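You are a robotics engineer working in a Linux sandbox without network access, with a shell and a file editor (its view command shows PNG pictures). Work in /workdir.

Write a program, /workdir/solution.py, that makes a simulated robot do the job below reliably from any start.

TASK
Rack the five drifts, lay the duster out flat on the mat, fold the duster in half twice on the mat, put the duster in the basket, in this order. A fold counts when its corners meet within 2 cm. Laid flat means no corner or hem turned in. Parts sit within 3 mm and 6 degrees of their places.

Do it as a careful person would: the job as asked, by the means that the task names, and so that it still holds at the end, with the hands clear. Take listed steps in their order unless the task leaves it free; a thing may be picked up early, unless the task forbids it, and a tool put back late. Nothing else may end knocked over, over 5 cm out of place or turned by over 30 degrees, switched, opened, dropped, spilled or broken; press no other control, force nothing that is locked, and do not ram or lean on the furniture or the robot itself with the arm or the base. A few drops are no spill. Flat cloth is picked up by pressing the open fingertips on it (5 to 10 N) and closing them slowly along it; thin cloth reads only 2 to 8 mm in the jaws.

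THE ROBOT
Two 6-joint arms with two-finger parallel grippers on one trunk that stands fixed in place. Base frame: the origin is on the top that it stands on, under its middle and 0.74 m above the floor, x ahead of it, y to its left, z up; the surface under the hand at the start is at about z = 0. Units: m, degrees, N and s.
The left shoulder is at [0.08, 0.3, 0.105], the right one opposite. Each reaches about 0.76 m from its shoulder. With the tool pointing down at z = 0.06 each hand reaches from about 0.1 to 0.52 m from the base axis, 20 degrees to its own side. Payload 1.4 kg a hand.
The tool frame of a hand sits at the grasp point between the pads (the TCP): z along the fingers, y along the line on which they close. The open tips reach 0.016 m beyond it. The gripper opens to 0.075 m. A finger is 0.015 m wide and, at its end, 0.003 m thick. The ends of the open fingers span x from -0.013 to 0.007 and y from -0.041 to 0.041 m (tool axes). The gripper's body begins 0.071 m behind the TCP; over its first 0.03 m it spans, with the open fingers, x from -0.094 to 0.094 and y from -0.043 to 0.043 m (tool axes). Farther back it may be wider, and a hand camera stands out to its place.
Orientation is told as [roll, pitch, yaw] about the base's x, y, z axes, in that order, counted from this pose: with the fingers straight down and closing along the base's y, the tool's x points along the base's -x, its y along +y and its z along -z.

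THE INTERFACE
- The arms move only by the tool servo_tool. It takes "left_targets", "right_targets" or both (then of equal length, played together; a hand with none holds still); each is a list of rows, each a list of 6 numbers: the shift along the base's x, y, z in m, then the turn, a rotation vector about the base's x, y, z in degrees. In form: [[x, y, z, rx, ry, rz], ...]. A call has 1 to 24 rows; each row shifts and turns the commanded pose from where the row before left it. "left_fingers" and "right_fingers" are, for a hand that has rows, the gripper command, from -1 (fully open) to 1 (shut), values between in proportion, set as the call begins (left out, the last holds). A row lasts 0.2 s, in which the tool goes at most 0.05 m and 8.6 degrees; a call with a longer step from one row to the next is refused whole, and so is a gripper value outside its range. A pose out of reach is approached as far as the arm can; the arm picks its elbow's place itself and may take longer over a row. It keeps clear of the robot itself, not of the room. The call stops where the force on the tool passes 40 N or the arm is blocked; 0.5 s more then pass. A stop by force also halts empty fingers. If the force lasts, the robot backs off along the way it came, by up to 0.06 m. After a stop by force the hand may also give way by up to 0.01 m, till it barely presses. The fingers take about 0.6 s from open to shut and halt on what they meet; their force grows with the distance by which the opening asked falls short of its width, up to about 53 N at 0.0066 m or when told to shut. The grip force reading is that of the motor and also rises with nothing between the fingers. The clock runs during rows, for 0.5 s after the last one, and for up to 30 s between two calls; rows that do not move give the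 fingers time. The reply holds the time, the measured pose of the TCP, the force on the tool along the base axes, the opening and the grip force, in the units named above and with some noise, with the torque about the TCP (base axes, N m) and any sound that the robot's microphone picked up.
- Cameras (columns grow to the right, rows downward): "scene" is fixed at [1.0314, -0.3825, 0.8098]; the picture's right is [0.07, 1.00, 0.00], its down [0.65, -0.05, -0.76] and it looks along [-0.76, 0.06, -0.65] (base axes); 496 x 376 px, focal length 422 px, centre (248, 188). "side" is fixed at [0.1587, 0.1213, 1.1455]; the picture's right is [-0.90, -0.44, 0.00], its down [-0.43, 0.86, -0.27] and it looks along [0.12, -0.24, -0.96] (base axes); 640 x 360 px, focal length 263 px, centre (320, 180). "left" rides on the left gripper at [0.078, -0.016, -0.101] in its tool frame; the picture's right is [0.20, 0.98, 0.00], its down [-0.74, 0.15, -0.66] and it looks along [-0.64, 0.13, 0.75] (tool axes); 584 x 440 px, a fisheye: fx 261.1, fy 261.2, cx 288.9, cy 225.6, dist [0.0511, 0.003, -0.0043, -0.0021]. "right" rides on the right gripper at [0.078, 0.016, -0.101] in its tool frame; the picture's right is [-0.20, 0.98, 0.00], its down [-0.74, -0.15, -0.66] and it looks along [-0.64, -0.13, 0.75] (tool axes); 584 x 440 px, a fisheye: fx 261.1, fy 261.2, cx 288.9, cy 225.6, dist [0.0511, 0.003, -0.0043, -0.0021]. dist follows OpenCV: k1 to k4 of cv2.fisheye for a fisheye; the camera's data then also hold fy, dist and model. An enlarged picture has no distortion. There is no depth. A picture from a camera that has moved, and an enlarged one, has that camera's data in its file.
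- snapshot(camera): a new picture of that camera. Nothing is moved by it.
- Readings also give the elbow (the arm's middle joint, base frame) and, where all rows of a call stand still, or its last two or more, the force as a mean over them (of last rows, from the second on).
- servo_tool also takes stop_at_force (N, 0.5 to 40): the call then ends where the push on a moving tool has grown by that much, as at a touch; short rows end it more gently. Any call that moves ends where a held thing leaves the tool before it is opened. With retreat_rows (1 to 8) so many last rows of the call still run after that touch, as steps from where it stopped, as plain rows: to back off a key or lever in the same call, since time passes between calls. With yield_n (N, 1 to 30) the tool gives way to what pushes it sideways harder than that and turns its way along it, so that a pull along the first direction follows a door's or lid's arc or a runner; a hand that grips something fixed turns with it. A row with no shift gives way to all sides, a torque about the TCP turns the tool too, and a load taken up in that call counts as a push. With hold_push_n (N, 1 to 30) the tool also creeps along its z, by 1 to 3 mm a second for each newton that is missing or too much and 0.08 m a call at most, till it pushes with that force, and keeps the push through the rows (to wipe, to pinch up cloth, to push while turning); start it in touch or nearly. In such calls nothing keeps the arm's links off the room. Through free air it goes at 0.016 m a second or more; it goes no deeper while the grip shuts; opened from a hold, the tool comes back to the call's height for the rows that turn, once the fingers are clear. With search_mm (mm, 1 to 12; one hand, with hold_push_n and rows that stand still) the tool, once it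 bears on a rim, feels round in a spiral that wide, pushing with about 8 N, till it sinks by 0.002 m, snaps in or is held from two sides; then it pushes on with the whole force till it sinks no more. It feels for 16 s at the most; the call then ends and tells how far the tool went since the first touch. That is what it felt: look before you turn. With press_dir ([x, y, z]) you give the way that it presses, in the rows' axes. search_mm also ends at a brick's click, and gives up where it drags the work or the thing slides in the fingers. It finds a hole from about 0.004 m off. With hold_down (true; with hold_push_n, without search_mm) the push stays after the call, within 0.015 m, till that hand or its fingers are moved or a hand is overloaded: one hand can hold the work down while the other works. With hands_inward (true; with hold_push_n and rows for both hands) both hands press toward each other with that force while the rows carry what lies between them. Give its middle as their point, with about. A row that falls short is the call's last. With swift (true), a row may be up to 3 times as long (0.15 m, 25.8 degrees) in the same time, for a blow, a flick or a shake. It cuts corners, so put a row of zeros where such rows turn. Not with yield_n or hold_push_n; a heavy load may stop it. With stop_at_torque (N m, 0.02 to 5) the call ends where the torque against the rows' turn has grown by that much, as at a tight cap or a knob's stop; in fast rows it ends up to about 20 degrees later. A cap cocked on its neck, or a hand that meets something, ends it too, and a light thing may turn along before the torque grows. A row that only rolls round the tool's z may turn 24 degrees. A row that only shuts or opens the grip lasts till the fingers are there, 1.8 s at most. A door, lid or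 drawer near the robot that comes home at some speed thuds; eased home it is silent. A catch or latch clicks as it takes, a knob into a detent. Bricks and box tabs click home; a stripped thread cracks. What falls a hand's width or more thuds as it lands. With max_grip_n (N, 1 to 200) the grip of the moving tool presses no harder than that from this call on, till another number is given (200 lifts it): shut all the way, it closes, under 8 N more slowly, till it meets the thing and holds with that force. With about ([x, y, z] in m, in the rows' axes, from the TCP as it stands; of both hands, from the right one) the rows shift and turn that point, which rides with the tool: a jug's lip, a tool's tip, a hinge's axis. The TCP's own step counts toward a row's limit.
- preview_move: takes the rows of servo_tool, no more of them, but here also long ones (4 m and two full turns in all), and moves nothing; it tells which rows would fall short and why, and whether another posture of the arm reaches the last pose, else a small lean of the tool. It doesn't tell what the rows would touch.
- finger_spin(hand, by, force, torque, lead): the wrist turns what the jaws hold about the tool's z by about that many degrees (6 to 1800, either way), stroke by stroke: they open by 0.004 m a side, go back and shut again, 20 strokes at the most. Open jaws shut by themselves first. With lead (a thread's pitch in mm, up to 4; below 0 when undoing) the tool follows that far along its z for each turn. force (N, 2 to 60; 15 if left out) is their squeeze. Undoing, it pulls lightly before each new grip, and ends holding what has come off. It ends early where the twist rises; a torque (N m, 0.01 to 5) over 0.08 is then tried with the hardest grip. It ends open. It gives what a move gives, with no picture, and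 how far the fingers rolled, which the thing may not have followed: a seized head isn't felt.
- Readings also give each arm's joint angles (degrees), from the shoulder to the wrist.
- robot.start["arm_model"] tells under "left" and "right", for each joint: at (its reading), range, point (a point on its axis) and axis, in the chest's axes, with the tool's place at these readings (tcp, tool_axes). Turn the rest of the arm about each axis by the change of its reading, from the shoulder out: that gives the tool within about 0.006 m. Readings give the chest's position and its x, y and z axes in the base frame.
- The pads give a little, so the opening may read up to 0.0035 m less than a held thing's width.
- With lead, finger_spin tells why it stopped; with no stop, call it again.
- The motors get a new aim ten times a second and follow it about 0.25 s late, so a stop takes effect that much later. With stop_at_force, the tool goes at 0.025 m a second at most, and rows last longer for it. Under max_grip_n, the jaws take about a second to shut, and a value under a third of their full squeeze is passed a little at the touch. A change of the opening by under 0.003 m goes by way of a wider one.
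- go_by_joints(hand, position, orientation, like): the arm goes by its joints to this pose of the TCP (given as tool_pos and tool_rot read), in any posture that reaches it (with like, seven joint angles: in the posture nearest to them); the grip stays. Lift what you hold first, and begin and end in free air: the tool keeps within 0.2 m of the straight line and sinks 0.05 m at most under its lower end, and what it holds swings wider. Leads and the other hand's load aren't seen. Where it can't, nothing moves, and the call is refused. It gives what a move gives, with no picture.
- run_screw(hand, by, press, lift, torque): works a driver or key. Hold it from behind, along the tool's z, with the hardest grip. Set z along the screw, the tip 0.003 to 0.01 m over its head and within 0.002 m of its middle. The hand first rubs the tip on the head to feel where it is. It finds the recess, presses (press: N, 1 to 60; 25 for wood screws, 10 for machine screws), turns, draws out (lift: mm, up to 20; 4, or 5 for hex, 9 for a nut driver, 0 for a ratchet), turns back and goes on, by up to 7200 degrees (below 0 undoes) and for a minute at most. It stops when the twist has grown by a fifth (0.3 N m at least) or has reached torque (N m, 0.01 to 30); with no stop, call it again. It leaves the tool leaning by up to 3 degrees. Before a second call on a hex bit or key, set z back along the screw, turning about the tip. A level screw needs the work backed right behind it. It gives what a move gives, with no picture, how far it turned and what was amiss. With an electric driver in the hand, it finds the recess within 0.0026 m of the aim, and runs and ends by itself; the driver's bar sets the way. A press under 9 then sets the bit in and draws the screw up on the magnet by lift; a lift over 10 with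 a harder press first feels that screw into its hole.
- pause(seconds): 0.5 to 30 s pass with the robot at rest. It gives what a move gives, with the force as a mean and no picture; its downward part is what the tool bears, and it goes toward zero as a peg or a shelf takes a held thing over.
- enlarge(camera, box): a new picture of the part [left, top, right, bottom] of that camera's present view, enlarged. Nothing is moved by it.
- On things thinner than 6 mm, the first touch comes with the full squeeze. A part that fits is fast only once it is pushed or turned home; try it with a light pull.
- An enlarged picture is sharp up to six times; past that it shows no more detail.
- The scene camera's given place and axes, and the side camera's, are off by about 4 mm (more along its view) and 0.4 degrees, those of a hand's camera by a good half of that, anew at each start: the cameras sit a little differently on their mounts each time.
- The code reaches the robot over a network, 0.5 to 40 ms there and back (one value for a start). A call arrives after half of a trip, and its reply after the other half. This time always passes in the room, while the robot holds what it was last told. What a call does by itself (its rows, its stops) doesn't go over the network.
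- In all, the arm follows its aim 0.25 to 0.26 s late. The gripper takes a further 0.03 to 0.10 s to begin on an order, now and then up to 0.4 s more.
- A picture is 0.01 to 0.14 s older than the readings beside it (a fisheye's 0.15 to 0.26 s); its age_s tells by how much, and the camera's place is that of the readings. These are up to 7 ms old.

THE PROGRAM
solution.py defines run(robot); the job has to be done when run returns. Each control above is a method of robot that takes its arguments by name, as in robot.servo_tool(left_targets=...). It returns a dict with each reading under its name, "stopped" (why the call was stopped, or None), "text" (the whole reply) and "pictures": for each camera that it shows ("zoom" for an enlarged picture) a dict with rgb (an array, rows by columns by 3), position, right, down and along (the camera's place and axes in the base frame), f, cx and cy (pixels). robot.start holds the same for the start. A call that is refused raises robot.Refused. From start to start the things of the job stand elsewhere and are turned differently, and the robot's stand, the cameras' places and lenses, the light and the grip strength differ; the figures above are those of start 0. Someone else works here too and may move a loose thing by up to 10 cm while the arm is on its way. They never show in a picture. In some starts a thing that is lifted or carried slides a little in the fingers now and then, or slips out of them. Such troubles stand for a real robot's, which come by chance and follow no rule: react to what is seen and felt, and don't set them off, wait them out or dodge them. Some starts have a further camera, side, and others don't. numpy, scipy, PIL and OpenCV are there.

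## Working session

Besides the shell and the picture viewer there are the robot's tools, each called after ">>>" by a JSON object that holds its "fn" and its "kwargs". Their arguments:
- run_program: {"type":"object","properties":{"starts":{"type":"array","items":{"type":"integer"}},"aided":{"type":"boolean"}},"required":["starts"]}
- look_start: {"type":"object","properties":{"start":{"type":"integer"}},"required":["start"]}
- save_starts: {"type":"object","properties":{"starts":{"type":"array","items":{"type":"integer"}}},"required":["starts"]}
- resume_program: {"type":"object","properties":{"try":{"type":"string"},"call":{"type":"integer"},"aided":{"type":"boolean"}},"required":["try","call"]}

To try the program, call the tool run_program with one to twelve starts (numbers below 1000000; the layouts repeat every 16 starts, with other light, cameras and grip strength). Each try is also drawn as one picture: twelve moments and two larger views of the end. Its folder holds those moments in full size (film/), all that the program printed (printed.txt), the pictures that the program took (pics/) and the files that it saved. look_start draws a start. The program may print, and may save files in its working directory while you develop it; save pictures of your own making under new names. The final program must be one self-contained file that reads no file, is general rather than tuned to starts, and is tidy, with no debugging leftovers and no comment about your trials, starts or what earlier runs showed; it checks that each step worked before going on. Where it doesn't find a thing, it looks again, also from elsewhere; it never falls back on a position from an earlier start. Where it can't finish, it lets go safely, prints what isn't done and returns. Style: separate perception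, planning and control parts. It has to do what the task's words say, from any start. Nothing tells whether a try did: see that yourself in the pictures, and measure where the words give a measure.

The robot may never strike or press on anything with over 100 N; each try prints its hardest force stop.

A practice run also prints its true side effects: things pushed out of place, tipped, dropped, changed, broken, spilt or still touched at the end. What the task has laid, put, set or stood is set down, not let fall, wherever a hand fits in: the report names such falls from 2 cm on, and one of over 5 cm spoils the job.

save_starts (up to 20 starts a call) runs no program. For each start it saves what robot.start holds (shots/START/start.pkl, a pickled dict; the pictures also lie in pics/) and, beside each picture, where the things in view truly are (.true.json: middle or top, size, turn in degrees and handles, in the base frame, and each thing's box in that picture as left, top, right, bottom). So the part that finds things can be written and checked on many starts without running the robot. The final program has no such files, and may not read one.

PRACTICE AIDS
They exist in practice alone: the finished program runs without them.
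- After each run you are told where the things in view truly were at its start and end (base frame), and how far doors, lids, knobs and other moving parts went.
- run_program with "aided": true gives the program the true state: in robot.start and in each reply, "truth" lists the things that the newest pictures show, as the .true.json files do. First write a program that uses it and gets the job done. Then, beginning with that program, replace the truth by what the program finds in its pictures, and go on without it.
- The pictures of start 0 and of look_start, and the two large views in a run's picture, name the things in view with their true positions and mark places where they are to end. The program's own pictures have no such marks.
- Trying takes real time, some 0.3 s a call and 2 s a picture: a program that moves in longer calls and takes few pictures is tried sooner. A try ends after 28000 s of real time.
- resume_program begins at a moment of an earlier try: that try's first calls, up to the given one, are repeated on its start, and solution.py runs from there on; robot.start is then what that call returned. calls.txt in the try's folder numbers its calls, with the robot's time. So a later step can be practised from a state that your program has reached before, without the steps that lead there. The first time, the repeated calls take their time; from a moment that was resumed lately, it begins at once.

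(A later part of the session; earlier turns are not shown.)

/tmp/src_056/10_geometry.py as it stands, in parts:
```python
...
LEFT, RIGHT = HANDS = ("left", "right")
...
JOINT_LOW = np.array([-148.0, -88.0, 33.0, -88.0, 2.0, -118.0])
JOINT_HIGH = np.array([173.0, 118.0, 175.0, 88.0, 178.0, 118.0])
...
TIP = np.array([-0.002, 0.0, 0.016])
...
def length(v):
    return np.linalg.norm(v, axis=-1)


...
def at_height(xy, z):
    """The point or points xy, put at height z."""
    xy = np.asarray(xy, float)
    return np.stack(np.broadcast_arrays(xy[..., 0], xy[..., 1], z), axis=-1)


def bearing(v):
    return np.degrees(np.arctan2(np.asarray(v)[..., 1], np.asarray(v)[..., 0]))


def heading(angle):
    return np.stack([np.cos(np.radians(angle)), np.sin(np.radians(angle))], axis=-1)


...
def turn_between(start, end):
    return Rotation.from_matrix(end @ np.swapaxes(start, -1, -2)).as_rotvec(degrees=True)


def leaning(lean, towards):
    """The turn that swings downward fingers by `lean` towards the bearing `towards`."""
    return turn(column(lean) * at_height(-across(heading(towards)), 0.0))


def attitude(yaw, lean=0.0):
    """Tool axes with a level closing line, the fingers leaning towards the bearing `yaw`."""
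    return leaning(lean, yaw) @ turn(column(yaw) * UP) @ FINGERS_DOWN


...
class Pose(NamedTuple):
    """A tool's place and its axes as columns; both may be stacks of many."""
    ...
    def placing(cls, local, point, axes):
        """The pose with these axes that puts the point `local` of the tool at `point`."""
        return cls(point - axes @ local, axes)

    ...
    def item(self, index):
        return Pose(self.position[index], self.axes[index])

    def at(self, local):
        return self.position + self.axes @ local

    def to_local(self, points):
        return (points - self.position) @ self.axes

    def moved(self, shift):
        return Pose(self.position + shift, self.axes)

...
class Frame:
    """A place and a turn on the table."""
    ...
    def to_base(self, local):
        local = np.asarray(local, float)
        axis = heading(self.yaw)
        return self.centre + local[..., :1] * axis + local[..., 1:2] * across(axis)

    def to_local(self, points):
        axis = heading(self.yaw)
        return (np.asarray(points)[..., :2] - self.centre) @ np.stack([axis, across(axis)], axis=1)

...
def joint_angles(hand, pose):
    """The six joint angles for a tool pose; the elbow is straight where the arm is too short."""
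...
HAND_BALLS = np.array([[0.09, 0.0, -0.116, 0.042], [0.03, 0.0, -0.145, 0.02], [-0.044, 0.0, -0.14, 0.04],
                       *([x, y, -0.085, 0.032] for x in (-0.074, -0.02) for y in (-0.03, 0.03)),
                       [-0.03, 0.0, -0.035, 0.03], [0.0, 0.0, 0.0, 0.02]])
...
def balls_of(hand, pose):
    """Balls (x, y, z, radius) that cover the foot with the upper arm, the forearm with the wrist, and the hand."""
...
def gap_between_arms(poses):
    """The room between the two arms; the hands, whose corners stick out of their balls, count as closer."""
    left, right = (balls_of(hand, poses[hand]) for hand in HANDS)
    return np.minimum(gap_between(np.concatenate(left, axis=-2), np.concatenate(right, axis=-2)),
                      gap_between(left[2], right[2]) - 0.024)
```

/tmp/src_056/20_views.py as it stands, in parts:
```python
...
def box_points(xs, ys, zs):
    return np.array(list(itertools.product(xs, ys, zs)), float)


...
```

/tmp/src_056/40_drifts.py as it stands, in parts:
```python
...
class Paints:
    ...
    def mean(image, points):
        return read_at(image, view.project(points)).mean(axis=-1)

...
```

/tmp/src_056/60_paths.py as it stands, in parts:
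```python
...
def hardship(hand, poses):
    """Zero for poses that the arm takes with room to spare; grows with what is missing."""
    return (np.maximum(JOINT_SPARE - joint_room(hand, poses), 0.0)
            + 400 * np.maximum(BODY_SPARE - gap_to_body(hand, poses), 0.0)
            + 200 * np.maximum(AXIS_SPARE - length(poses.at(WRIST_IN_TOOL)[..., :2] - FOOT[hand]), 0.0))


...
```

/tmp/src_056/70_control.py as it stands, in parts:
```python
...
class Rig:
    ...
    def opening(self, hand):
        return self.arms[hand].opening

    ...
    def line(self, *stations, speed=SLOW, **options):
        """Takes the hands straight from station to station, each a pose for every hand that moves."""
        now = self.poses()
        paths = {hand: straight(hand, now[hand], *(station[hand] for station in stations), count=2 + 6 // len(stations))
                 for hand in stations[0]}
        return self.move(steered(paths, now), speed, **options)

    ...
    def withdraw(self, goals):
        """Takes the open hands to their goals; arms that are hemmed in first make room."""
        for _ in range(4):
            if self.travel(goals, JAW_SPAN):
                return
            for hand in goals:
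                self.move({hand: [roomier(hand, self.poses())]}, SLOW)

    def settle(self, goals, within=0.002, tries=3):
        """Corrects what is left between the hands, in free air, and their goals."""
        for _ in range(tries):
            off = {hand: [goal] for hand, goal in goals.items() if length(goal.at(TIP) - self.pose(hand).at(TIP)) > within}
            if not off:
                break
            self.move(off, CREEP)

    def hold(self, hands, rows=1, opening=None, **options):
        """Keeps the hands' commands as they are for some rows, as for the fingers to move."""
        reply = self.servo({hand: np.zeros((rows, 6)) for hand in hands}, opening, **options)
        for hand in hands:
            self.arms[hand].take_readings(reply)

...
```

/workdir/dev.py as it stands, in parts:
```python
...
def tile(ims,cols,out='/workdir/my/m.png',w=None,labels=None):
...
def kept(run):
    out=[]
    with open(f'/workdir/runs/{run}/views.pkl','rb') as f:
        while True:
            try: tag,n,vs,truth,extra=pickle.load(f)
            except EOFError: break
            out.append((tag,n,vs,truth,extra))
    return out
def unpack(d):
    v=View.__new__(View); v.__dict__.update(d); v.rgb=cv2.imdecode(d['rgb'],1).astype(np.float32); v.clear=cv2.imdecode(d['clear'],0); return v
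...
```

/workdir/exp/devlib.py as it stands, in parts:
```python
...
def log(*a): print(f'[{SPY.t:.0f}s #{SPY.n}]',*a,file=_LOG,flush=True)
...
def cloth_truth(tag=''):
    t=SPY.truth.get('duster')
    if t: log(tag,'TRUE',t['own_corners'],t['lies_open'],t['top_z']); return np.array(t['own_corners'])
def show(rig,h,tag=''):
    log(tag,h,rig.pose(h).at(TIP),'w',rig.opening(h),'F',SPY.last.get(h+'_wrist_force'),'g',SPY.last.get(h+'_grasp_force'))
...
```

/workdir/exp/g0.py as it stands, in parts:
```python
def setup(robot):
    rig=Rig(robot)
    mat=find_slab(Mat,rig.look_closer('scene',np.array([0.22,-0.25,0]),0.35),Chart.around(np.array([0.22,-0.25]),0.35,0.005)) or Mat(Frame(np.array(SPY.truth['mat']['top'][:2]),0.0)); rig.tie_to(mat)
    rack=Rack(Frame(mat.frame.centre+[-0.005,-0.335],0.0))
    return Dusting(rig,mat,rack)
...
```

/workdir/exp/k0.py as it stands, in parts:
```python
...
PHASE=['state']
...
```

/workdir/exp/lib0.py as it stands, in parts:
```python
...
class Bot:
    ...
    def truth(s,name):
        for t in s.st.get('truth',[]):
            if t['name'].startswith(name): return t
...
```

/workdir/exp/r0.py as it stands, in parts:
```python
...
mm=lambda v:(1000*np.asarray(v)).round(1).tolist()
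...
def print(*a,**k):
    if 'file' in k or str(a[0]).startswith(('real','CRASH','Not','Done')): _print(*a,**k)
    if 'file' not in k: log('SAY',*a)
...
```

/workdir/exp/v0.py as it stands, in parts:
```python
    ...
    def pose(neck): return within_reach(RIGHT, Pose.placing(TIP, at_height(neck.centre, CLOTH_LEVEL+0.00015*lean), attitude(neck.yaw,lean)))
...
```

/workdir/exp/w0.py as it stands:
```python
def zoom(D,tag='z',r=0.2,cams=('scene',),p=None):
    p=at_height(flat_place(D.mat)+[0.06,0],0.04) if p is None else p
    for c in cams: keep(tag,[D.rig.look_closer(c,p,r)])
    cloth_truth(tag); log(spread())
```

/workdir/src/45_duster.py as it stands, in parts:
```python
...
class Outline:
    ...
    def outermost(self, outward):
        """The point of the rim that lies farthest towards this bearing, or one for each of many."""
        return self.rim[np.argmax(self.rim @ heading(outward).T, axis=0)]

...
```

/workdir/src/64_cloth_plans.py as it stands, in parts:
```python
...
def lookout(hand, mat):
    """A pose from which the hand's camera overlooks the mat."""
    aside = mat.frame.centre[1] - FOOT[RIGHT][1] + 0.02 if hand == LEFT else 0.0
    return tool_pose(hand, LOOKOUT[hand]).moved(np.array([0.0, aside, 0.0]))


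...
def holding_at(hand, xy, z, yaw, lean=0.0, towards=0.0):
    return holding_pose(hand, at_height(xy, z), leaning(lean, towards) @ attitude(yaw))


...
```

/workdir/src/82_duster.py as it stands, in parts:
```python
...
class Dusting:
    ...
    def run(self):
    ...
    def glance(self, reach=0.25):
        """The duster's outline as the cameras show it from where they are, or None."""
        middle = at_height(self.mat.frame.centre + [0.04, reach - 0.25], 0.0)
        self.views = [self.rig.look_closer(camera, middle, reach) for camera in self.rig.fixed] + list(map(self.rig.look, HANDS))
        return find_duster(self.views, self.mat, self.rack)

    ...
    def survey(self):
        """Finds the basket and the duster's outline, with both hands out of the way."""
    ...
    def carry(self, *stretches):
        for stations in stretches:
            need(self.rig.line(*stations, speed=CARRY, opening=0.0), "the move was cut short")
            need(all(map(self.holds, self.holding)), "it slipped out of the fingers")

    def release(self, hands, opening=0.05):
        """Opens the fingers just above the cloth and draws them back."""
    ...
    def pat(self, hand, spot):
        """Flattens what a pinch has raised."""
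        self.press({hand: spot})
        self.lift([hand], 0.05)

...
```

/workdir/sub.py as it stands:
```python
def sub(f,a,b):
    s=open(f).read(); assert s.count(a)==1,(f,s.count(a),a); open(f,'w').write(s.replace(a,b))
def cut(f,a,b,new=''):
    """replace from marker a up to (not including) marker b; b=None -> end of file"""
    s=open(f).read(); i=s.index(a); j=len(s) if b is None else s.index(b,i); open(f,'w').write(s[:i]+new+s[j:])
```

View /workdir/my/m.png

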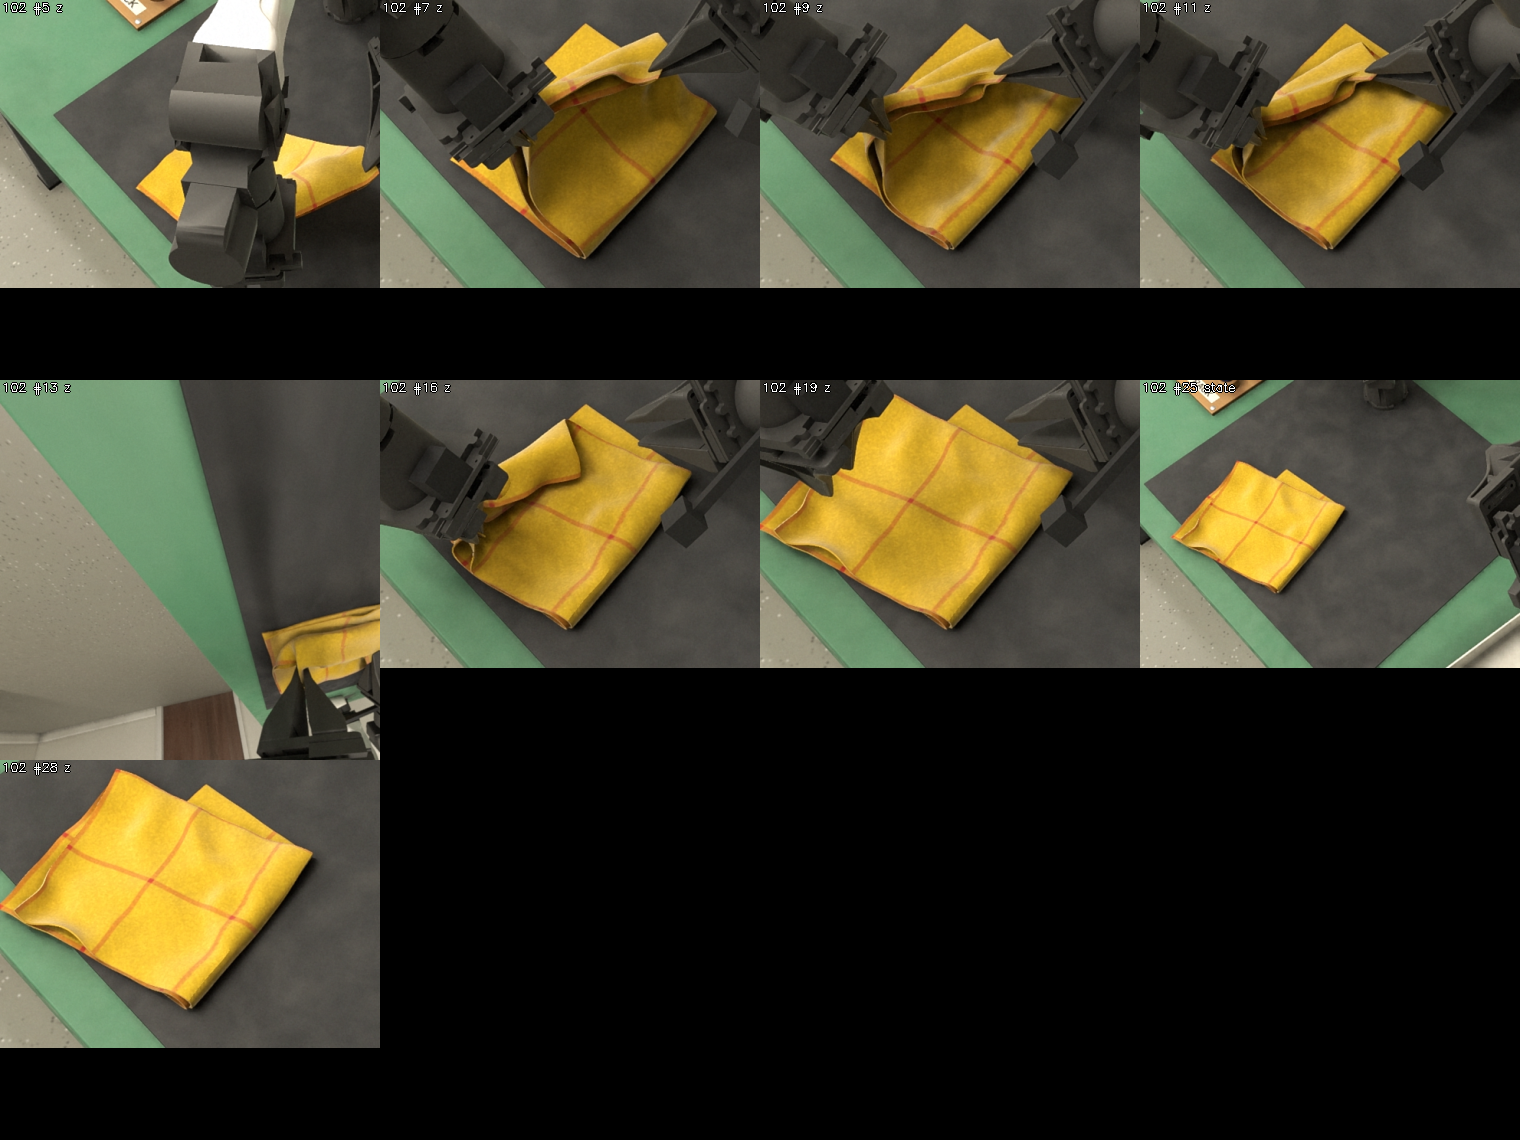

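```bash
cd /workdir; cat > exp/x2.py <<'F'
def st(F,r,l,z,R,L):
    return {LEFT:holding_at(LEFT,F.to_base(l),max(z,0.03),L[0]+F.yaw-90,L[1],L[2]+F.yaw-90),RIGHT:holding_at(RIGHT,F.to_base(r),z,R[0]+F.yaw-90,R[1],R[2]+F.yaw-90)}
def drag():
    F=Frame(np.array([0.41,-0.27]),90.)
    return [st(F,(0.16,0.02),(0.16,0.14),0.07,(45,5,180),(-100,45,-25)),st(F,(0.22,0.035),(0.22,0.15),0.12,(50,5,180),(-120,45,-25))]
def arc(F): return [[st(F,(0.17,0.03),(0.175,0.143),0.12,(60,15,145),(-145,45,-40)),st(F,(0.11,0.032),(0.13,0.14),0.08,(82,28,128),(-168,48,-60))],[st(F,END[0],END[1],0.025,(100,38,118),(-185,55,-80))]]
END=[(0.072,0.035),(0.102,0.138)]
def rel(F,tag):
    c=cloth_truth(); log(tag,mm(F.to_local(c)),'outline',mm(F.to_local(np.array(SPY.truth['duster']['corners']))))
def main(robot):
    D=setup(robot); rig=D.rig; D.holding=set(HANDS); PHASE[0]='fold_again'
    D.carry(drag()); o=D.glance(); c=cloth_truth(); t=c[2:].mean(0); show(rig,RIGHT); show(rig,LEFT)
    a,b=o.outermost(-45.),o.outermost(-135.); log('tail',mm(a),mm(b),bearing(a-b),SPY.truth['duster']['corners'])
    m=min(SPY.truth['duster']['corners'],key=lambda p:p[0]+p[1]); F=Frame(t[:2],90+bearing(t-m)); log('yaw',F.yaw)
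    Z=lambda:zoom(D,r=0.13,p=t+[-0.07,0.06,0.02])
    for s in arc(F):
        D.carry(s); Z(); show(rig,RIGHT); show(rig,LEFT)
    rig.settle(s[-1],within=0.003); log('hands',{h:mm(F.to_local(rig.pose(h).at(TIP))) for h in HANDS}); rel(F,'held')
    for h in HANDS:
        D.release([h],0.022); Z()
    o=D.survey(); Z(); rel(F,'laid')
    D.pat(RIGHT,o.outermost(F.yaw-135)+0.04*heading(F.yaw+45)); D.survey(); Z(); rel(F,'patted')
F
./mk r0 g0 k0 w0 x2
```

```text
(no output)
```

>>> {"fn": "resume_program", "kwargs": {"try": "062_start102", "call": 463, "aided": true}}

```text
start 102: the program ran to its end; ended at 650 s after 46 calls; force stops 0; side effects: none; picture: runs/066_start102/film.png
truly, at the start (base frame, m): red bearing drift middle [0.347, -0.655, 0.025], turned -113.0 degrees; purple bearing drift middle [0.392, -0.455, 0.025], turned -76.0 degrees; blue bearing drift middle [0.327, -0.498, 0.025], turned 173.0 degrees; green bearing drift middle [0.408, -0.546, 0.025], turned 87.0 degrees; orange bearing drift middle [0.295, -0.696, 0.025], turned -63.0 degrees; duster middle [0.183, -0.155, 0.027], its own corners [[0.144, -0.205, 0.004], [0.087, -0.149, 0.005], [0.217, -0.168, 0.067], [0.267, -0.205, 0.004]], 19% lying open; mat top [0.22, -0.2, 0.003], turned 90.0 degrees; cloth basket top [0.261, 0.221, 0.004], turned 83.0 degrees; basket middle [0.261, 0.221, 0.02], turned 83.0 degrees; clipboard middle [-0.105, -0.62, 0.009], turned 176.0 degrees
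truly, at the end (base frame, m): red bearing drift middle [0.227, -0.583, 0.033], turned -121.0 degrees; purple bearing drift middle [0.227, -0.535, 0.033], turned -101.0 degrees; blue bearing drift middle [0.227, -0.487, 0.033], turned 164.0 degrees; green bearing drift middle [0.175, -0.563, 0.033], turned 62.0 degrees; orange bearing drift middle [0.175, -0.507, 0.033], turned -43.0 degrees; duster middle [0.344, -0.211, 0.009], its own corners [[0.443, -0.261, 0.029], [0.432, -0.247, 0.018], [0.424, -0.272, 0.004], [0.424, -0.268, 0.009]], 25% lying open; mat top [0.22, -0.2, 0.003], turned 90.0 degrees; cloth basket top [0.261, 0.221, 0.004], turned 83.0 degrees; basket middle [0.261, 0.221, 0.02], turned 83.0 degrees
real 64 cpu 5
```

```bash
cd /workdir && ./show 4 380 | grep -v TRUE
```

```text
066_start102
[603s #8]   area 0.23 [162.9, 166.5] 01:15 23:7 open 0.39
[603s #8]  right [ 0.379 -0.045  0.138] w 0.0031 F [-0.8, -0.9, -3.5] g 55.5
[603s #8]  left [ 0.262 -0.054  0.125] w 0.0026 F [1.4, -4.1, 0.5] g 7.7
[603s #8] tail [424.0, -275.0] [269.5, -299.0] 8.82974466790907 [[0.26, -0.033, 0.136], [0.272, -0.299, 0.008], [0.424, -0.274, 0.004], [0.392, -0.043, 0.157]]
[603s #8] yaw 99.92165854168567
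[606s #10] 01:17 23:7 open 0.27
[606s #10]  right [ 0.36  -0.167  0.085] w 0.0031 F [-0.5, 1.0, 0.9] g 55.3
[606s #10]  left [ 0.263 -0.166  0.082] w 0.0026 F [0.3, -1.6, 0.5] g 8.5
[608s #12] 01:16 03:98 13:98 23:8 open 0.26
[608s #12]  right [ 0.365 -0.207  0.031] w 0.0031 F [-2.1, 0.6, 1.4] g 54.8
[608s #12]  left [ 0.273 -0.194  0.036] w 0.0026 F [1.4, -0.8, 2.2] g 8.3
[613s #15] hands {'left': [102.3, 135.2], 'right': [72.1, 37.9]}
[613s #15] held [[74.8, 36.1], [78.7, 40.6], [0.4, -0.6], [4.5, -0.3]] outline [[155.5, 155.0], [-1.0, 154.0], [0.4, -0.6], [143.3, -2.2]]
[616s #18] 01:16 02:85 03:78 12:82 13:76 23:9 open 0.24
[620s #21] 01:23 02:38 03:31 12:37 13:30 23:8 open 0.24
[628s #27]   area 0.25 [151.8, 166.7] 01:23 02:38 03:31 12:37 13:30 23:8 open 0.24
[628s #30] 01:23 02:38 03:31 12:37 13:30 23:8 open 0.24
[628s #30] laid [[10.2, -14.5], [29.1, -10.7], [1.4, -0.8], [4.3, -1.3]] outline [[139.4, 155.8], [-1.0, 154.0], [10.2, -14.5], [143.3, -2.2]]
[649s #43]   area 0.25 [152.7, 170.6] 01:21 02:33 03:28 12:30 13:24 23:6 open 0.25
[649s #46] 01:21 02:33 03:28 12:30 13:24 23:6 open 0.25
[649s #46] patted [[8.0, -21.2], [23.7, -12.8], [0.4, -0.6], [4.3, -1.3]] outline [[139.4, 155.8], [-1.0, 154.0], [8.0, -21.2], [147.7, 0.0]]
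```

View /workdir/my/m.png

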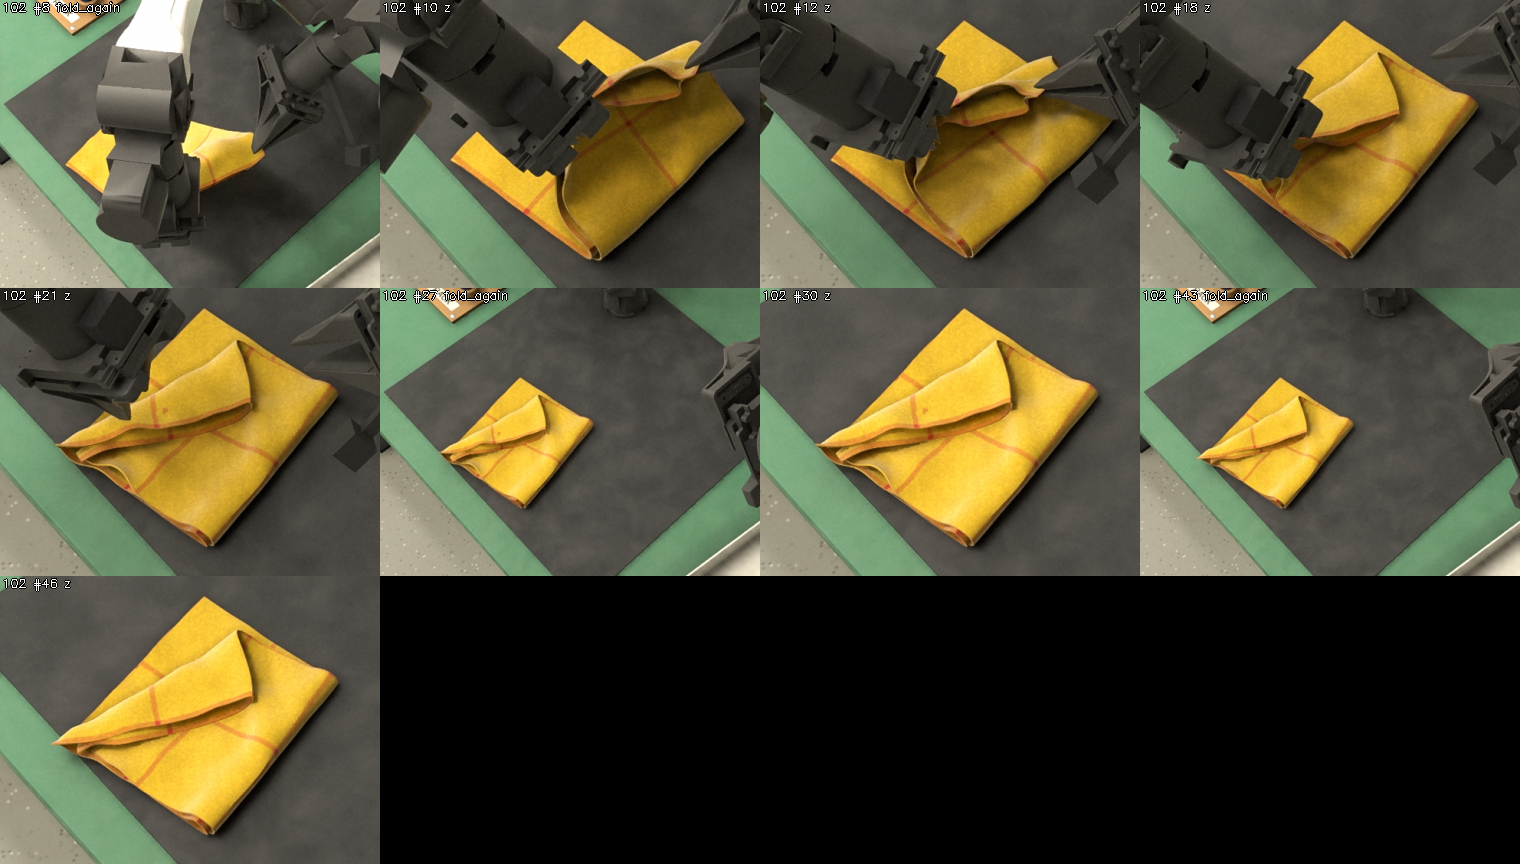

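```bash
cd /workdir && python3 - <<F
from dev import *
for yt,z in ((-0.27,0.035),(-0.27,0.05),(-0.25,0.05),(-0.3,0.05),(-0.27,0.065)):
  F=Frame(np.array([0.42,yt]),98.)
  R=holding_at(RIGHT,F.to_base([0.06,0.04]),z-0.015,108,38,126)
  print('yt',yt,z,'R',joint_angles(RIGHT,R).round(),R.axes[:,2].round(2),hardship(RIGHT,R))
  lean,to,yaw=box_points(range(20,81,5),range(-90,41,10),range(-220,-79,10)).T
  L=Pose.placing(TIP,at_height(F.to_base([0.06,0.15]),z),leaning(lean,to)@attitude(yaw,0*yaw))
  ok=(hardship(LEFT,L)==0)&(gap_between_arms({LEFT:L,RIGHT:R})>0.035)&((balls_of(LEFT,L)[2][...,:-2,2]-HAND_BALLS[:-2,3]).min(-1)>0.005)
  crease=-L.axes[...,0]*np.cos(np.radians(15))+L.axes[...,2]*np.sin(np.radians(15))
  ideal=leaning(90.,8.)@attitude(98.,15.)
  off=length(turn_between(L.axes,ideal))
  for i in np.argsort(off+1000*~ok)[:4]: print('   ',ok[i],lean[i],to[i],yaw[i],off[i].round(),crease[i].round(2),joint_angles(LEFT,L.item(i)).round(),gap_between_arms({LEFT:L.item(i),RIGHT:R}).round(3))
print(JOINT_LOW,JOINT_HIGH)
F
```

```text
yt -0.27 0.035 R [   7.   29.   91.   79.   63. -105.] [-0.34  0.42 -0.84] 0.0
    True 65.0 -60.0 -160.0 156.0 [-0.74 -0.62 -0.26] [ 78.  36. 114. -34. 107. -92.] 0.037
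    True 60.0 -70.0 -160.0 158.0 [-0.83 -0.54 -0.13] [ 75.  32. 113. -25.  94. -88.] 0.037
    True 60.0 -60.0 -150.0 160.0 [-0.72 -0.68 -0.13] [ 78.  34. 109. -22. 106. -81.] 0.036
    True 50.0 -60.0 -140.0 161.0 [-0.67 -0.74 -0.04] [ 77.  34.  97.  -0. 103. -69.] 0.035
yt -0.27 0.05 R [   6.   26.   92.   79.   62. -106.] [-0.3   0.44 -0.85] 0.0
    True 65.0 -60.0 -170.0 149.0 [-0.74 -0.54 -0.41] [  78.   34.  115.  -33.  107. -102.] 0.037
    True 65.0 -70.0 -170.0 155.0 [-0.84 -0.48 -0.26] [ 75.  31. 118. -34.  94. -98.] 0.035
    True 60.0 -60.0 -90.0 155.0 [-0.1 -0.8  0.6] [ 75.  30. 103. -12. 103. -23.] 0.041
    True 65.0 -60.0 -160.0 156.0 [-0.74 -0.62 -0.26] [ 78.  33. 114. -31. 107. -92.] 0.036
yt -0.25 0.05 R [   7.   25.   94.   76.   56. -108.] [-0.28  0.52 -0.8 ] 0.0
    True 60.0 -50.0 -170.0 139.0 [-0.65 -0.52 -0.55] [  81.   32.  113.  -21.  116. -104.] 0.036
    True 60.0 -60.0 -170.0 146.0 [-0.76 -0.5  -0.42] [  77.   29.  117.  -25.  105. -101.] 0.042
    True 65.0 -70.0 -180.0 149.0 [-0.82 -0.4  -0.41] [  74.   29.  124.  -38.   93. -108.] 0.036
    True 65.0 -60.0 -170.0 149.0 [-0.74 -0.54 -0.41] [  78.   31.  121.  -35.  106. -102.] 0.051
yt -0.3 0.05 R [   4.   22.   95.   76.   68. -107.] [-0.25  0.36 -0.9 ] 0.0
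    True 60.0 -70.0 -150.0 165.0 [-0.79 -0.61  0.02] [ 75.  35. 102. -17.  95. -77.] 0.038
    True 70.0 -70.0 -160.0 166.0 [-0.82 -0.56 -0.09] [ 76.  37. 111. -38.  95. -88.] 0.037
    True 65.0 -70.0 -150.0 169.0 [-0.79 -0.61  0.04] [ 76.  35. 107. -27.  95. -78.] 0.04
    True 75.0 -70.0 -160.0 169.0 [-0.82 -0.57 -0.07] [ 76.  40. 114. -48.  96. -88.] 0.039
yt -0.27 0.065 R [   5.   24.   91.   81.   60. -109.] [-0.28  0.48 -0.83] 0.0
    True 60.0 -60.0 -170.0 146.0 [-0.76 -0.5  -0.42] [  78.   30.  111.  -19.  106. -101.] 0.035
    True 65.0 -60.0 -170.0 149.0 [-0.74 -0.54 -0.41] [  78.   31.  114.  -30.  107. -102.] 0.037
    True 55.0 -60.0 -160.0 150.0 [-0.77 -0.58 -0.29] [ 78.  30. 104.  -8. 105. -90.] 0.036
    True 70.0 -70.0 -180.0 152.0 [-0.81 -0.43 -0.4 ] [  74.   32.  121.  -43.   94. -108.] 0.038
[-148.  -88.   33.  -88.    2. -118.] [173. 118. 175.  88. 178. 118.]
```

```bash
cd /workdir && python3 - <<'F'
from sub import *
f='exp/x2.py'
sub(f,"END=[(0.072,0.035),(0.102,0.138)]","END=[(0.06,0.05),(0.085,0.15)]")
sub(f,"st(F,(0.17,0.03),(0.175,0.143)","st(F,(0.17,0.038),(0.175,0.152)")
sub(f,"st(F,(0.11,0.032),(0.13,0.14)","st(F,(0.10,0.045),(0.115,0.152)")
cut(f,"    for h in HANDS:\n        D.release","    o=D.survey()","""    rig.hold([LEFT],rows=2,opening=0.022); Z(); p=rig.pose(LEFT)
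    for a,b in ((0.015,0.025),(0.04,0.045),(0.06,0.07)):
        rig.line({LEFT:p.moved(at_height(-a*heading(F.yaw),b))},speed=0.05); Z()
    D.holding={RIGHT}; D.release([RIGHT],0.022); Z()
""")
F
./mk r0 g0 k0 w0 x2
```

```text
(no output)
```

>>> {"fn": "resume_program", "kwargs": {"try": "062_start102", "call": 463, "aided": true}}

```text
start 102: the program ran to its end; ended at 652 s after 51 calls; force stops 0; side effects: none; picture: runs/067_start102/film.png
truly, at the start (base frame, m): red bearing drift middle [0.347, -0.655, 0.025], turned -113.0 degrees; purple bearing drift middle [0.392, -0.455, 0.025], turned -76.0 degrees; blue bearing drift middle [0.327, -0.498, 0.025], turned 173.0 degrees; green bearing drift middle [0.408, -0.546, 0.025], turned 87.0 degrees; orange bearing drift middle [0.295, -0.696, 0.025], turned -63.0 degrees; duster middle [0.183, -0.155, 0.027], its own corners [[0.144, -0.205, 0.004], [0.087, -0.149, 0.005], [0.217, -0.168, 0.067], [0.267, -0.205, 0.004]], 19% lying open; mat top [0.22, -0.2, 0.003], turned 90.0 degrees; cloth basket top [0.261, 0.221, 0.004], turned 83.0 degrees; basket middle [0.261, 0.221, 0.02], turned 83.0 degrees; clipboard middle [-0.105, -0.62, 0.009], turned 176.0 degrees
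truly, at the end (base frame, m): red bearing drift middle [0.227, -0.583, 0.033], turned -121.0 degrees; purple bearing drift middle [0.227, -0.535, 0.033], turned -101.0 degrees; blue bearing drift middle [0.227, -0.487, 0.033], turned 164.0 degrees; green bearing drift middle [0.175, -0.563, 0.033], turned 62.0 degrees; orange bearing drift middle [0.175, -0.507, 0.033], turned -43.0 degrees; duster middle [0.336, -0.219, 0.009], its own corners [[0.407, -0.285, 0.036], [0.408, -0.259, 0.026], [0.425, -0.272, 0.004], [0.426, -0.268, 0.01]], 25% lying open; mat top [0.22, -0.2, 0.003], turned 90.0 degrees; cloth basket top [0.261, 0.221, 0.004], turned 83.0 degrees; basket middle [0.261, 0.221, 0.02], turned 83.0 degrees
real 73 cpu 6
```

```bash
cd /workdir && ./show 4 380 | grep -v TRUE
```

```text
067_start102
[603s #8]   area 0.23 [161.7, 167.4] 01:16 23:7 open 0.38
[603s #8]  right [ 0.379 -0.046  0.138] w 0.0031 F [-0.8, -1.0, -3.5] g 55.5
[603s #8]  left [ 0.262 -0.054  0.125] w 0.0026 F [1.5, -4.1, 0.6] g 7.7
[603s #8] tail [424.0, -276.5] [269.5, -297.5] 7.740341158837923 [[0.261, -0.033, 0.137], [0.272, -0.3, 0.008], [0.425, -0.275, 0.004], [0.392, -0.043, 0.157]]
[603s #8] yaw 99.85787892604445
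[606s #10] 01:17 23:7 open 0.27
[606s #10]  right [ 0.351 -0.181  0.086] w 0.0031 F [-0.3, 1.0, 0.9] g 55.3
[606s #10]  left [ 0.254 -0.181  0.082] w 0.0026 F [0.1, -0.8, 0.7] g 8.4
[608s #12] 01:16 03:94 12:98 13:93 23:8 open 0.26
[608s #12]  right [ 0.359 -0.22   0.03 ] w 0.0031 F [-2.7, 0.7, 1.1] g 54.8
[608s #12]  left [ 0.266 -0.214  0.034] w 0.0026 F [1.4, -0.7, 2.4] g 8.2
[612s #15] hands {'left': [84.2, 147.5], 'right': [60.8, 54.0]}
[612s #15] held [[63.9, 49.3], [66.9, 54.9], [1.4, -0.7], [4.5, -0.3]] outline [[154.0, 153.4], [-0.0, 154.8], [1.4, -0.7], [139.8, 1.6]]
[613s #17] 01:17 02:85 03:80 12:82 13:79 23:7 open 0.24
[615s #19] 01:17 02:85 03:80 12:82 13:79 23:7 open 0.24
[617s #21] 01:16 02:84 03:80 12:82 13:79 23:7 open 0.24
[617s #22] 01:16 02:84 03:80 12:82 13:79 23:7 open 0.24
[622s #25] 01:31 02:43 03:41 12:33 13:28 23:8 open 0.25
[630s #31]   area 0.25 [161.3, 168.4] 01:31 02:43 03:41 12:33 13:28 23:8 open 0.25
[630s #34] 01:31 02:43 03:41 12:33 13:28 23:8 open 0.25
[630s #34] laid [[-15.1, 21.4], [14.3, 15.3], [1.4, -0.7], [5.2, -2.4]] outline [[144.0, 154.1], [-0.0, 154.8], [1.4, -0.7], [139.8, 1.6]]
[652s #48]   area 0.25 [159.4, 167.8] 01:28 02:39 03:36 12:31 13:26 23:7 open 0.25
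[652s #51] 01:28 02:39 03:36 12:31 13:26 23:7 open 0.25
[652s #51] patted [[-8.3, 19.2], [17.1, 13.8], [1.4, -0.7], [5.2, -2.4]] outline [[144.0, 154.1], [-0.0, 154.8], [1.4, -0.7], [139.8, 1.6]]
```

View /workdir/my/m.png

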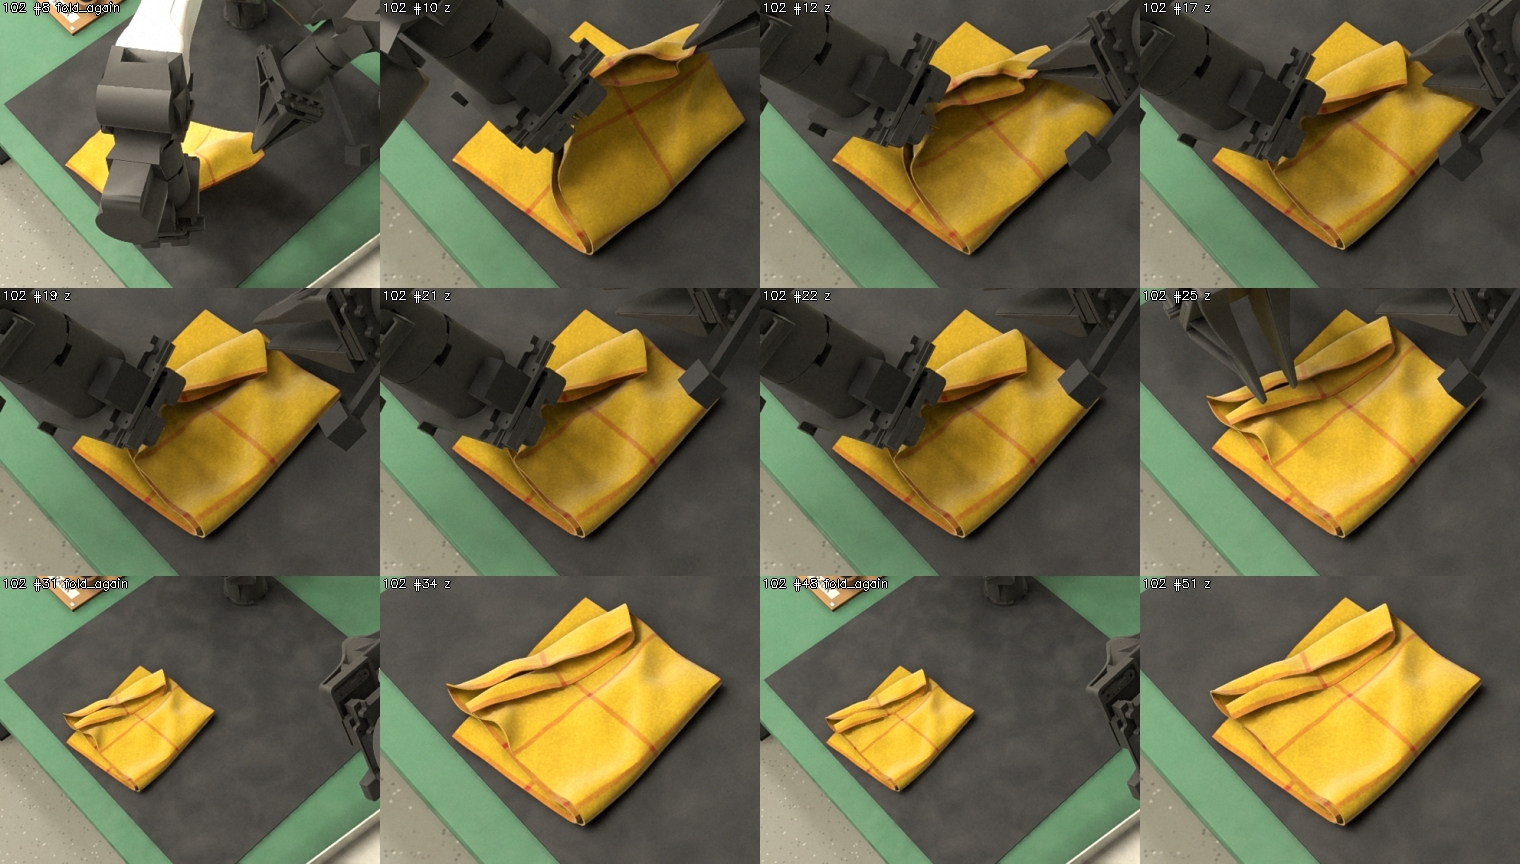

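```bash
cd /workdir && cat > exp/x3.py <<'F'
def main(robot):
    D=setup(robot); rig=D.rig; PHASE[0]='fold_again'
    o=D.glance(); F=Frame(np.array([0.4245,-0.2735]),99.9); t=at_height(F.centre,0.007)
    Z=lambda:zoom(D,r=0.13,p=t+[-0.07,0.06,0.02])
    if rig.opening(LEFT)<0.01:
        D.holding=set(HANDS)
        s=st(F,(0.078,0.04),(0.085,0.15),0.07,(95,38,120),(-175,50,-70))
        D.carry([s]); rig.settle(s,within=0.003); log('hands',{h:mm(F.to_local(rig.pose(h).at(TIP))) for h in HANDS}); Z()
        D.release(HANDS,0.022); Z()
    else:
        rig.withdraw({RIGHT:lookout(RIGHT,D.mat)})
        P=lambda s,w,z:{LEFT:holding_at(LEFT,F.to_base([s,w]),z,-170,50,-85)}
        rig.line(P(0.12,0.115,0.05),P(0.115,0.115,0.024),opening=0.0); rig.settle(P(0.115,0.115,0.022)); Z()
        for s,z in ((0.07,0.022),(0.035,0.024),(0.0,0.032)):
            rig.line(P(s,0.12,z),speed=0.06); Z(); show(rig,LEFT)
    o=D.survey(); Z(); rel(F,'laid')
    D.pat(RIGHT,F.to_base([0.05,0.025])); D.survey(); Z(); rel(F,'patted')
F
./mk r0 g0 k0 w0 x2 x3
```

```text
(no output)
```

>>> {"fn": "resume_program", "kwargs": {"try": "067_start102", "call": 488, "aided": true}}

```text
start 102: the program ran to its end; ended at 673 s after 47 calls; force stops 0; side effects: none; picture: runs/068_start102/film.png
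truly, at the start (base frame, m): red bearing drift middle [0.347, -0.655, 0.025], turned -113.0 degrees; purple bearing drift middle [0.392, -0.455, 0.025], turned -76.0 degrees; blue bearing drift middle [0.327, -0.498, 0.025], turned 173.0 degrees; green bearing drift middle [0.408, -0.546, 0.025], turned 87.0 degrees; orange bearing drift middle [0.295, -0.696, 0.025], turned -63.0 degrees; duster middle [0.183, -0.155, 0.027], its own corners [[0.144, -0.205, 0.004], [0.087, -0.149, 0.005], [0.217, -0.168, 0.067], [0.267, -0.205, 0.004]], 19% lying open; mat top [0.22, -0.2, 0.003], turned 90.0 degrees; cloth basket top [0.261, 0.221, 0.004], turned 83.0 degrees; basket middle [0.261, 0.221, 0.02], turned 83.0 degrees; clipboard middle [-0.105, -0.62, 0.009], turned 176.0 degrees
truly, at the end (base frame, m): red bearing drift middle [0.227, -0.583, 0.033], turned -121.0 degrees; purple bearing drift middle [0.227, -0.535, 0.033], turned -101.0 degrees; blue bearing drift middle [0.227, -0.487, 0.033], turned 164.0 degrees; green bearing drift middle [0.175, -0.563, 0.033], turned 62.0 degrees; orange bearing drift middle [0.175, -0.507, 0.033], turned -43.0 degrees; duster middle [0.336, -0.221, 0.009], its own corners [[0.41, -0.312, 0.009], [0.406, -0.266, 0.033], [0.425, -0.271, 0.004], [0.426, -0.268, 0.011]], 28% lying open; mat top [0.22, -0.2, 0.003], turned 90.0 degrees; cloth basket top [0.261, 0.221, 0.004], turned 83.0 degrees; basket middle [0.261, 0.221, 0.02], turned 83.0 degrees
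real 51 cpu 4
```

>>> {"fn": "resume_program", "kwargs": {"try": "067_start102", "call": 473, "aided": true}}

```text
start 102: the program ran to its end; ended at 651 s after 43 calls; force stops 0; side effects: none; picture: runs/069_start102/film.png
truly, at the start (base frame, m): red bearing drift middle [0.347, -0.655, 0.025], turned -113.0 degrees; purple bearing drift middle [0.392, -0.455, 0.025], turned -76.0 degrees; blue bearing drift middle [0.327, -0.498, 0.025], turned 173.0 degrees; green bearing drift middle [0.408, -0.546, 0.025], turned 87.0 degrees; orange bearing drift middle [0.295, -0.696, 0.025], turned -63.0 degrees; duster middle [0.183, -0.155, 0.027], its own corners [[0.144, -0.205, 0.004], [0.087, -0.149, 0.005], [0.217, -0.168, 0.067], [0.267, -0.205, 0.004]], 19% lying open; mat top [0.22, -0.2, 0.003], turned 90.0 degrees; cloth basket top [0.261, 0.221, 0.004], turned 83.0 degrees; basket middle [0.261, 0.221, 0.02], turned 83.0 degrees; clipboard middle [-0.105, -0.62, 0.009], turned 176.0 degrees
truly, at the end (base frame, m): red bearing drift middle [0.227, -0.583, 0.033], turned -121.0 degrees; purple bearing drift middle [0.227, -0.535, 0.033], turned -101.0 degrees; blue bearing drift middle [0.227, -0.487, 0.033], turned 164.0 degrees; green bearing drift middle [0.175, -0.563, 0.033], turned 62.0 degrees; orange bearing drift middle [0.175, -0.507, 0.033], turned -43.0 degrees; duster middle [0.338, -0.204, 0.009], its own corners [[0.424, -0.223, 0.023], [0.418, -0.207, 0.01], [0.425, -0.272, 0.004], [0.424, -0.268, 0.011]], 26% lying open; mat top [0.22, -0.2, 0.003], turned 90.0 degrees; cloth basket top [0.261, 0.221, 0.004], turned 83.0 degrees; basket middle [0.261, 0.221, 0.02], turned 83.0 degrees
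real 51 cpu 4
```

```bash
cd /workdir && cat > shown <<'E'
#!/bin/bash
# ./shown N cols w : last N runs
cd /workdir; R=$(ls runs | tail -$1)
for r in $R; do echo $r; cut -c1-170 runs/$r/log.txt | grep -v -e "'name'" -e " press " -e " drag " -e " down " -e "SAY real" -e TRUE -e " area "; done
python3 - <<F
from dev import *
R=[(unpack(vs[0]).rgb,f'{run[:3]} {run[9:]} #{n} {tag}') for run in """$R""".split() for tag,n,vs,tr,ex in kept(run) if tag in ('z','tip','aim','basket')]
tile([r[0] for r in R],${2:-4},w=${3:-380},labels=[r[1] for r in R])
F
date
E
chmod +x shown; ./shown 2
```

```text
068_start102
[637s #14] 01:31 02:43 03:41 12:33 13:28 23:8 open 0.25
[639s #16] 01:31 02:43 03:41 12:33 13:28 23:8 open 0.25
[639s #16]  left [ 0.296 -0.225  0.029] w 0.0 F [-1.4, 4.5, 0.0] g 42.6
[641s #18] 01:38 02:45 03:44 12:34 13:28 23:8 open 0.25
[641s #18]  left [ 0.301 -0.259  0.025] w 0.0 F [-0.8, 5.0, 0.3] g 42.7
[643s #20] 01:51 02:42 03:46 12:33 13:28 23:7 open 0.27
[643s #20]  left [ 0.306 -0.295  0.033] w 0.0 F [-2.8, 4.3, 0.6] g 42.5
[650s #29] 01:49 02:42 03:46 12:36 13:32 23:7 open 0.28
[650s #29] laid [[-34.4, 20.7], [7.8, 18.4], [1.4, -0.8], [5.2, -2.4]] outline [[144.1, 154.0], [0.1, 154.8], [-34.4, 20.7], [139.8, 1.5]]
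[672s #47] 01:52 02:44 03:47 12:35 13:30 23:8 open 0.28
[672s #47] patted [[-35.4, 20.9], [10.6, 16.9], [2.4, -0.9], [5.2, -2.4]] outline [[144.1, 154.0], [0.1, 154.8], [-35.4, 20.9], [139.8, 1.5]]
069_start102
[614s #11] hands {'left': [86.3, 147.2], 'right': [77.9, 38.3]}
[614s #12] 01:17 23:7 open 0.26
[618s #15] 01:26 02:66 03:60 12:69 13:65 23:8 open 0.26
[626s #24] 01:26 02:66 03:60 12:69 13:65 23:8 open 0.26
[626s #24] laid [[59.4, 0.3], [69.6, 0.5], [1.4, -0.8], [4.5, -0.3]] outline [[155.6, 156.1], [0.1, 154.8], [1.4, -0.8], [154.3, 3.0]]
[650s #43] 01:21 02:53 03:47 12:66 13:61 23:8 open 0.26
[650s #43] patted [[49.8, -8.2], [66.6, -5.0], [1.4, -0.8], [5.5, -0.5]] outline [[154.7, 156.2], [0.1, 154.8], [1.4, -0.8], [156.3, 2.7]]
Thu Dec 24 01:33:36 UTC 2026
```

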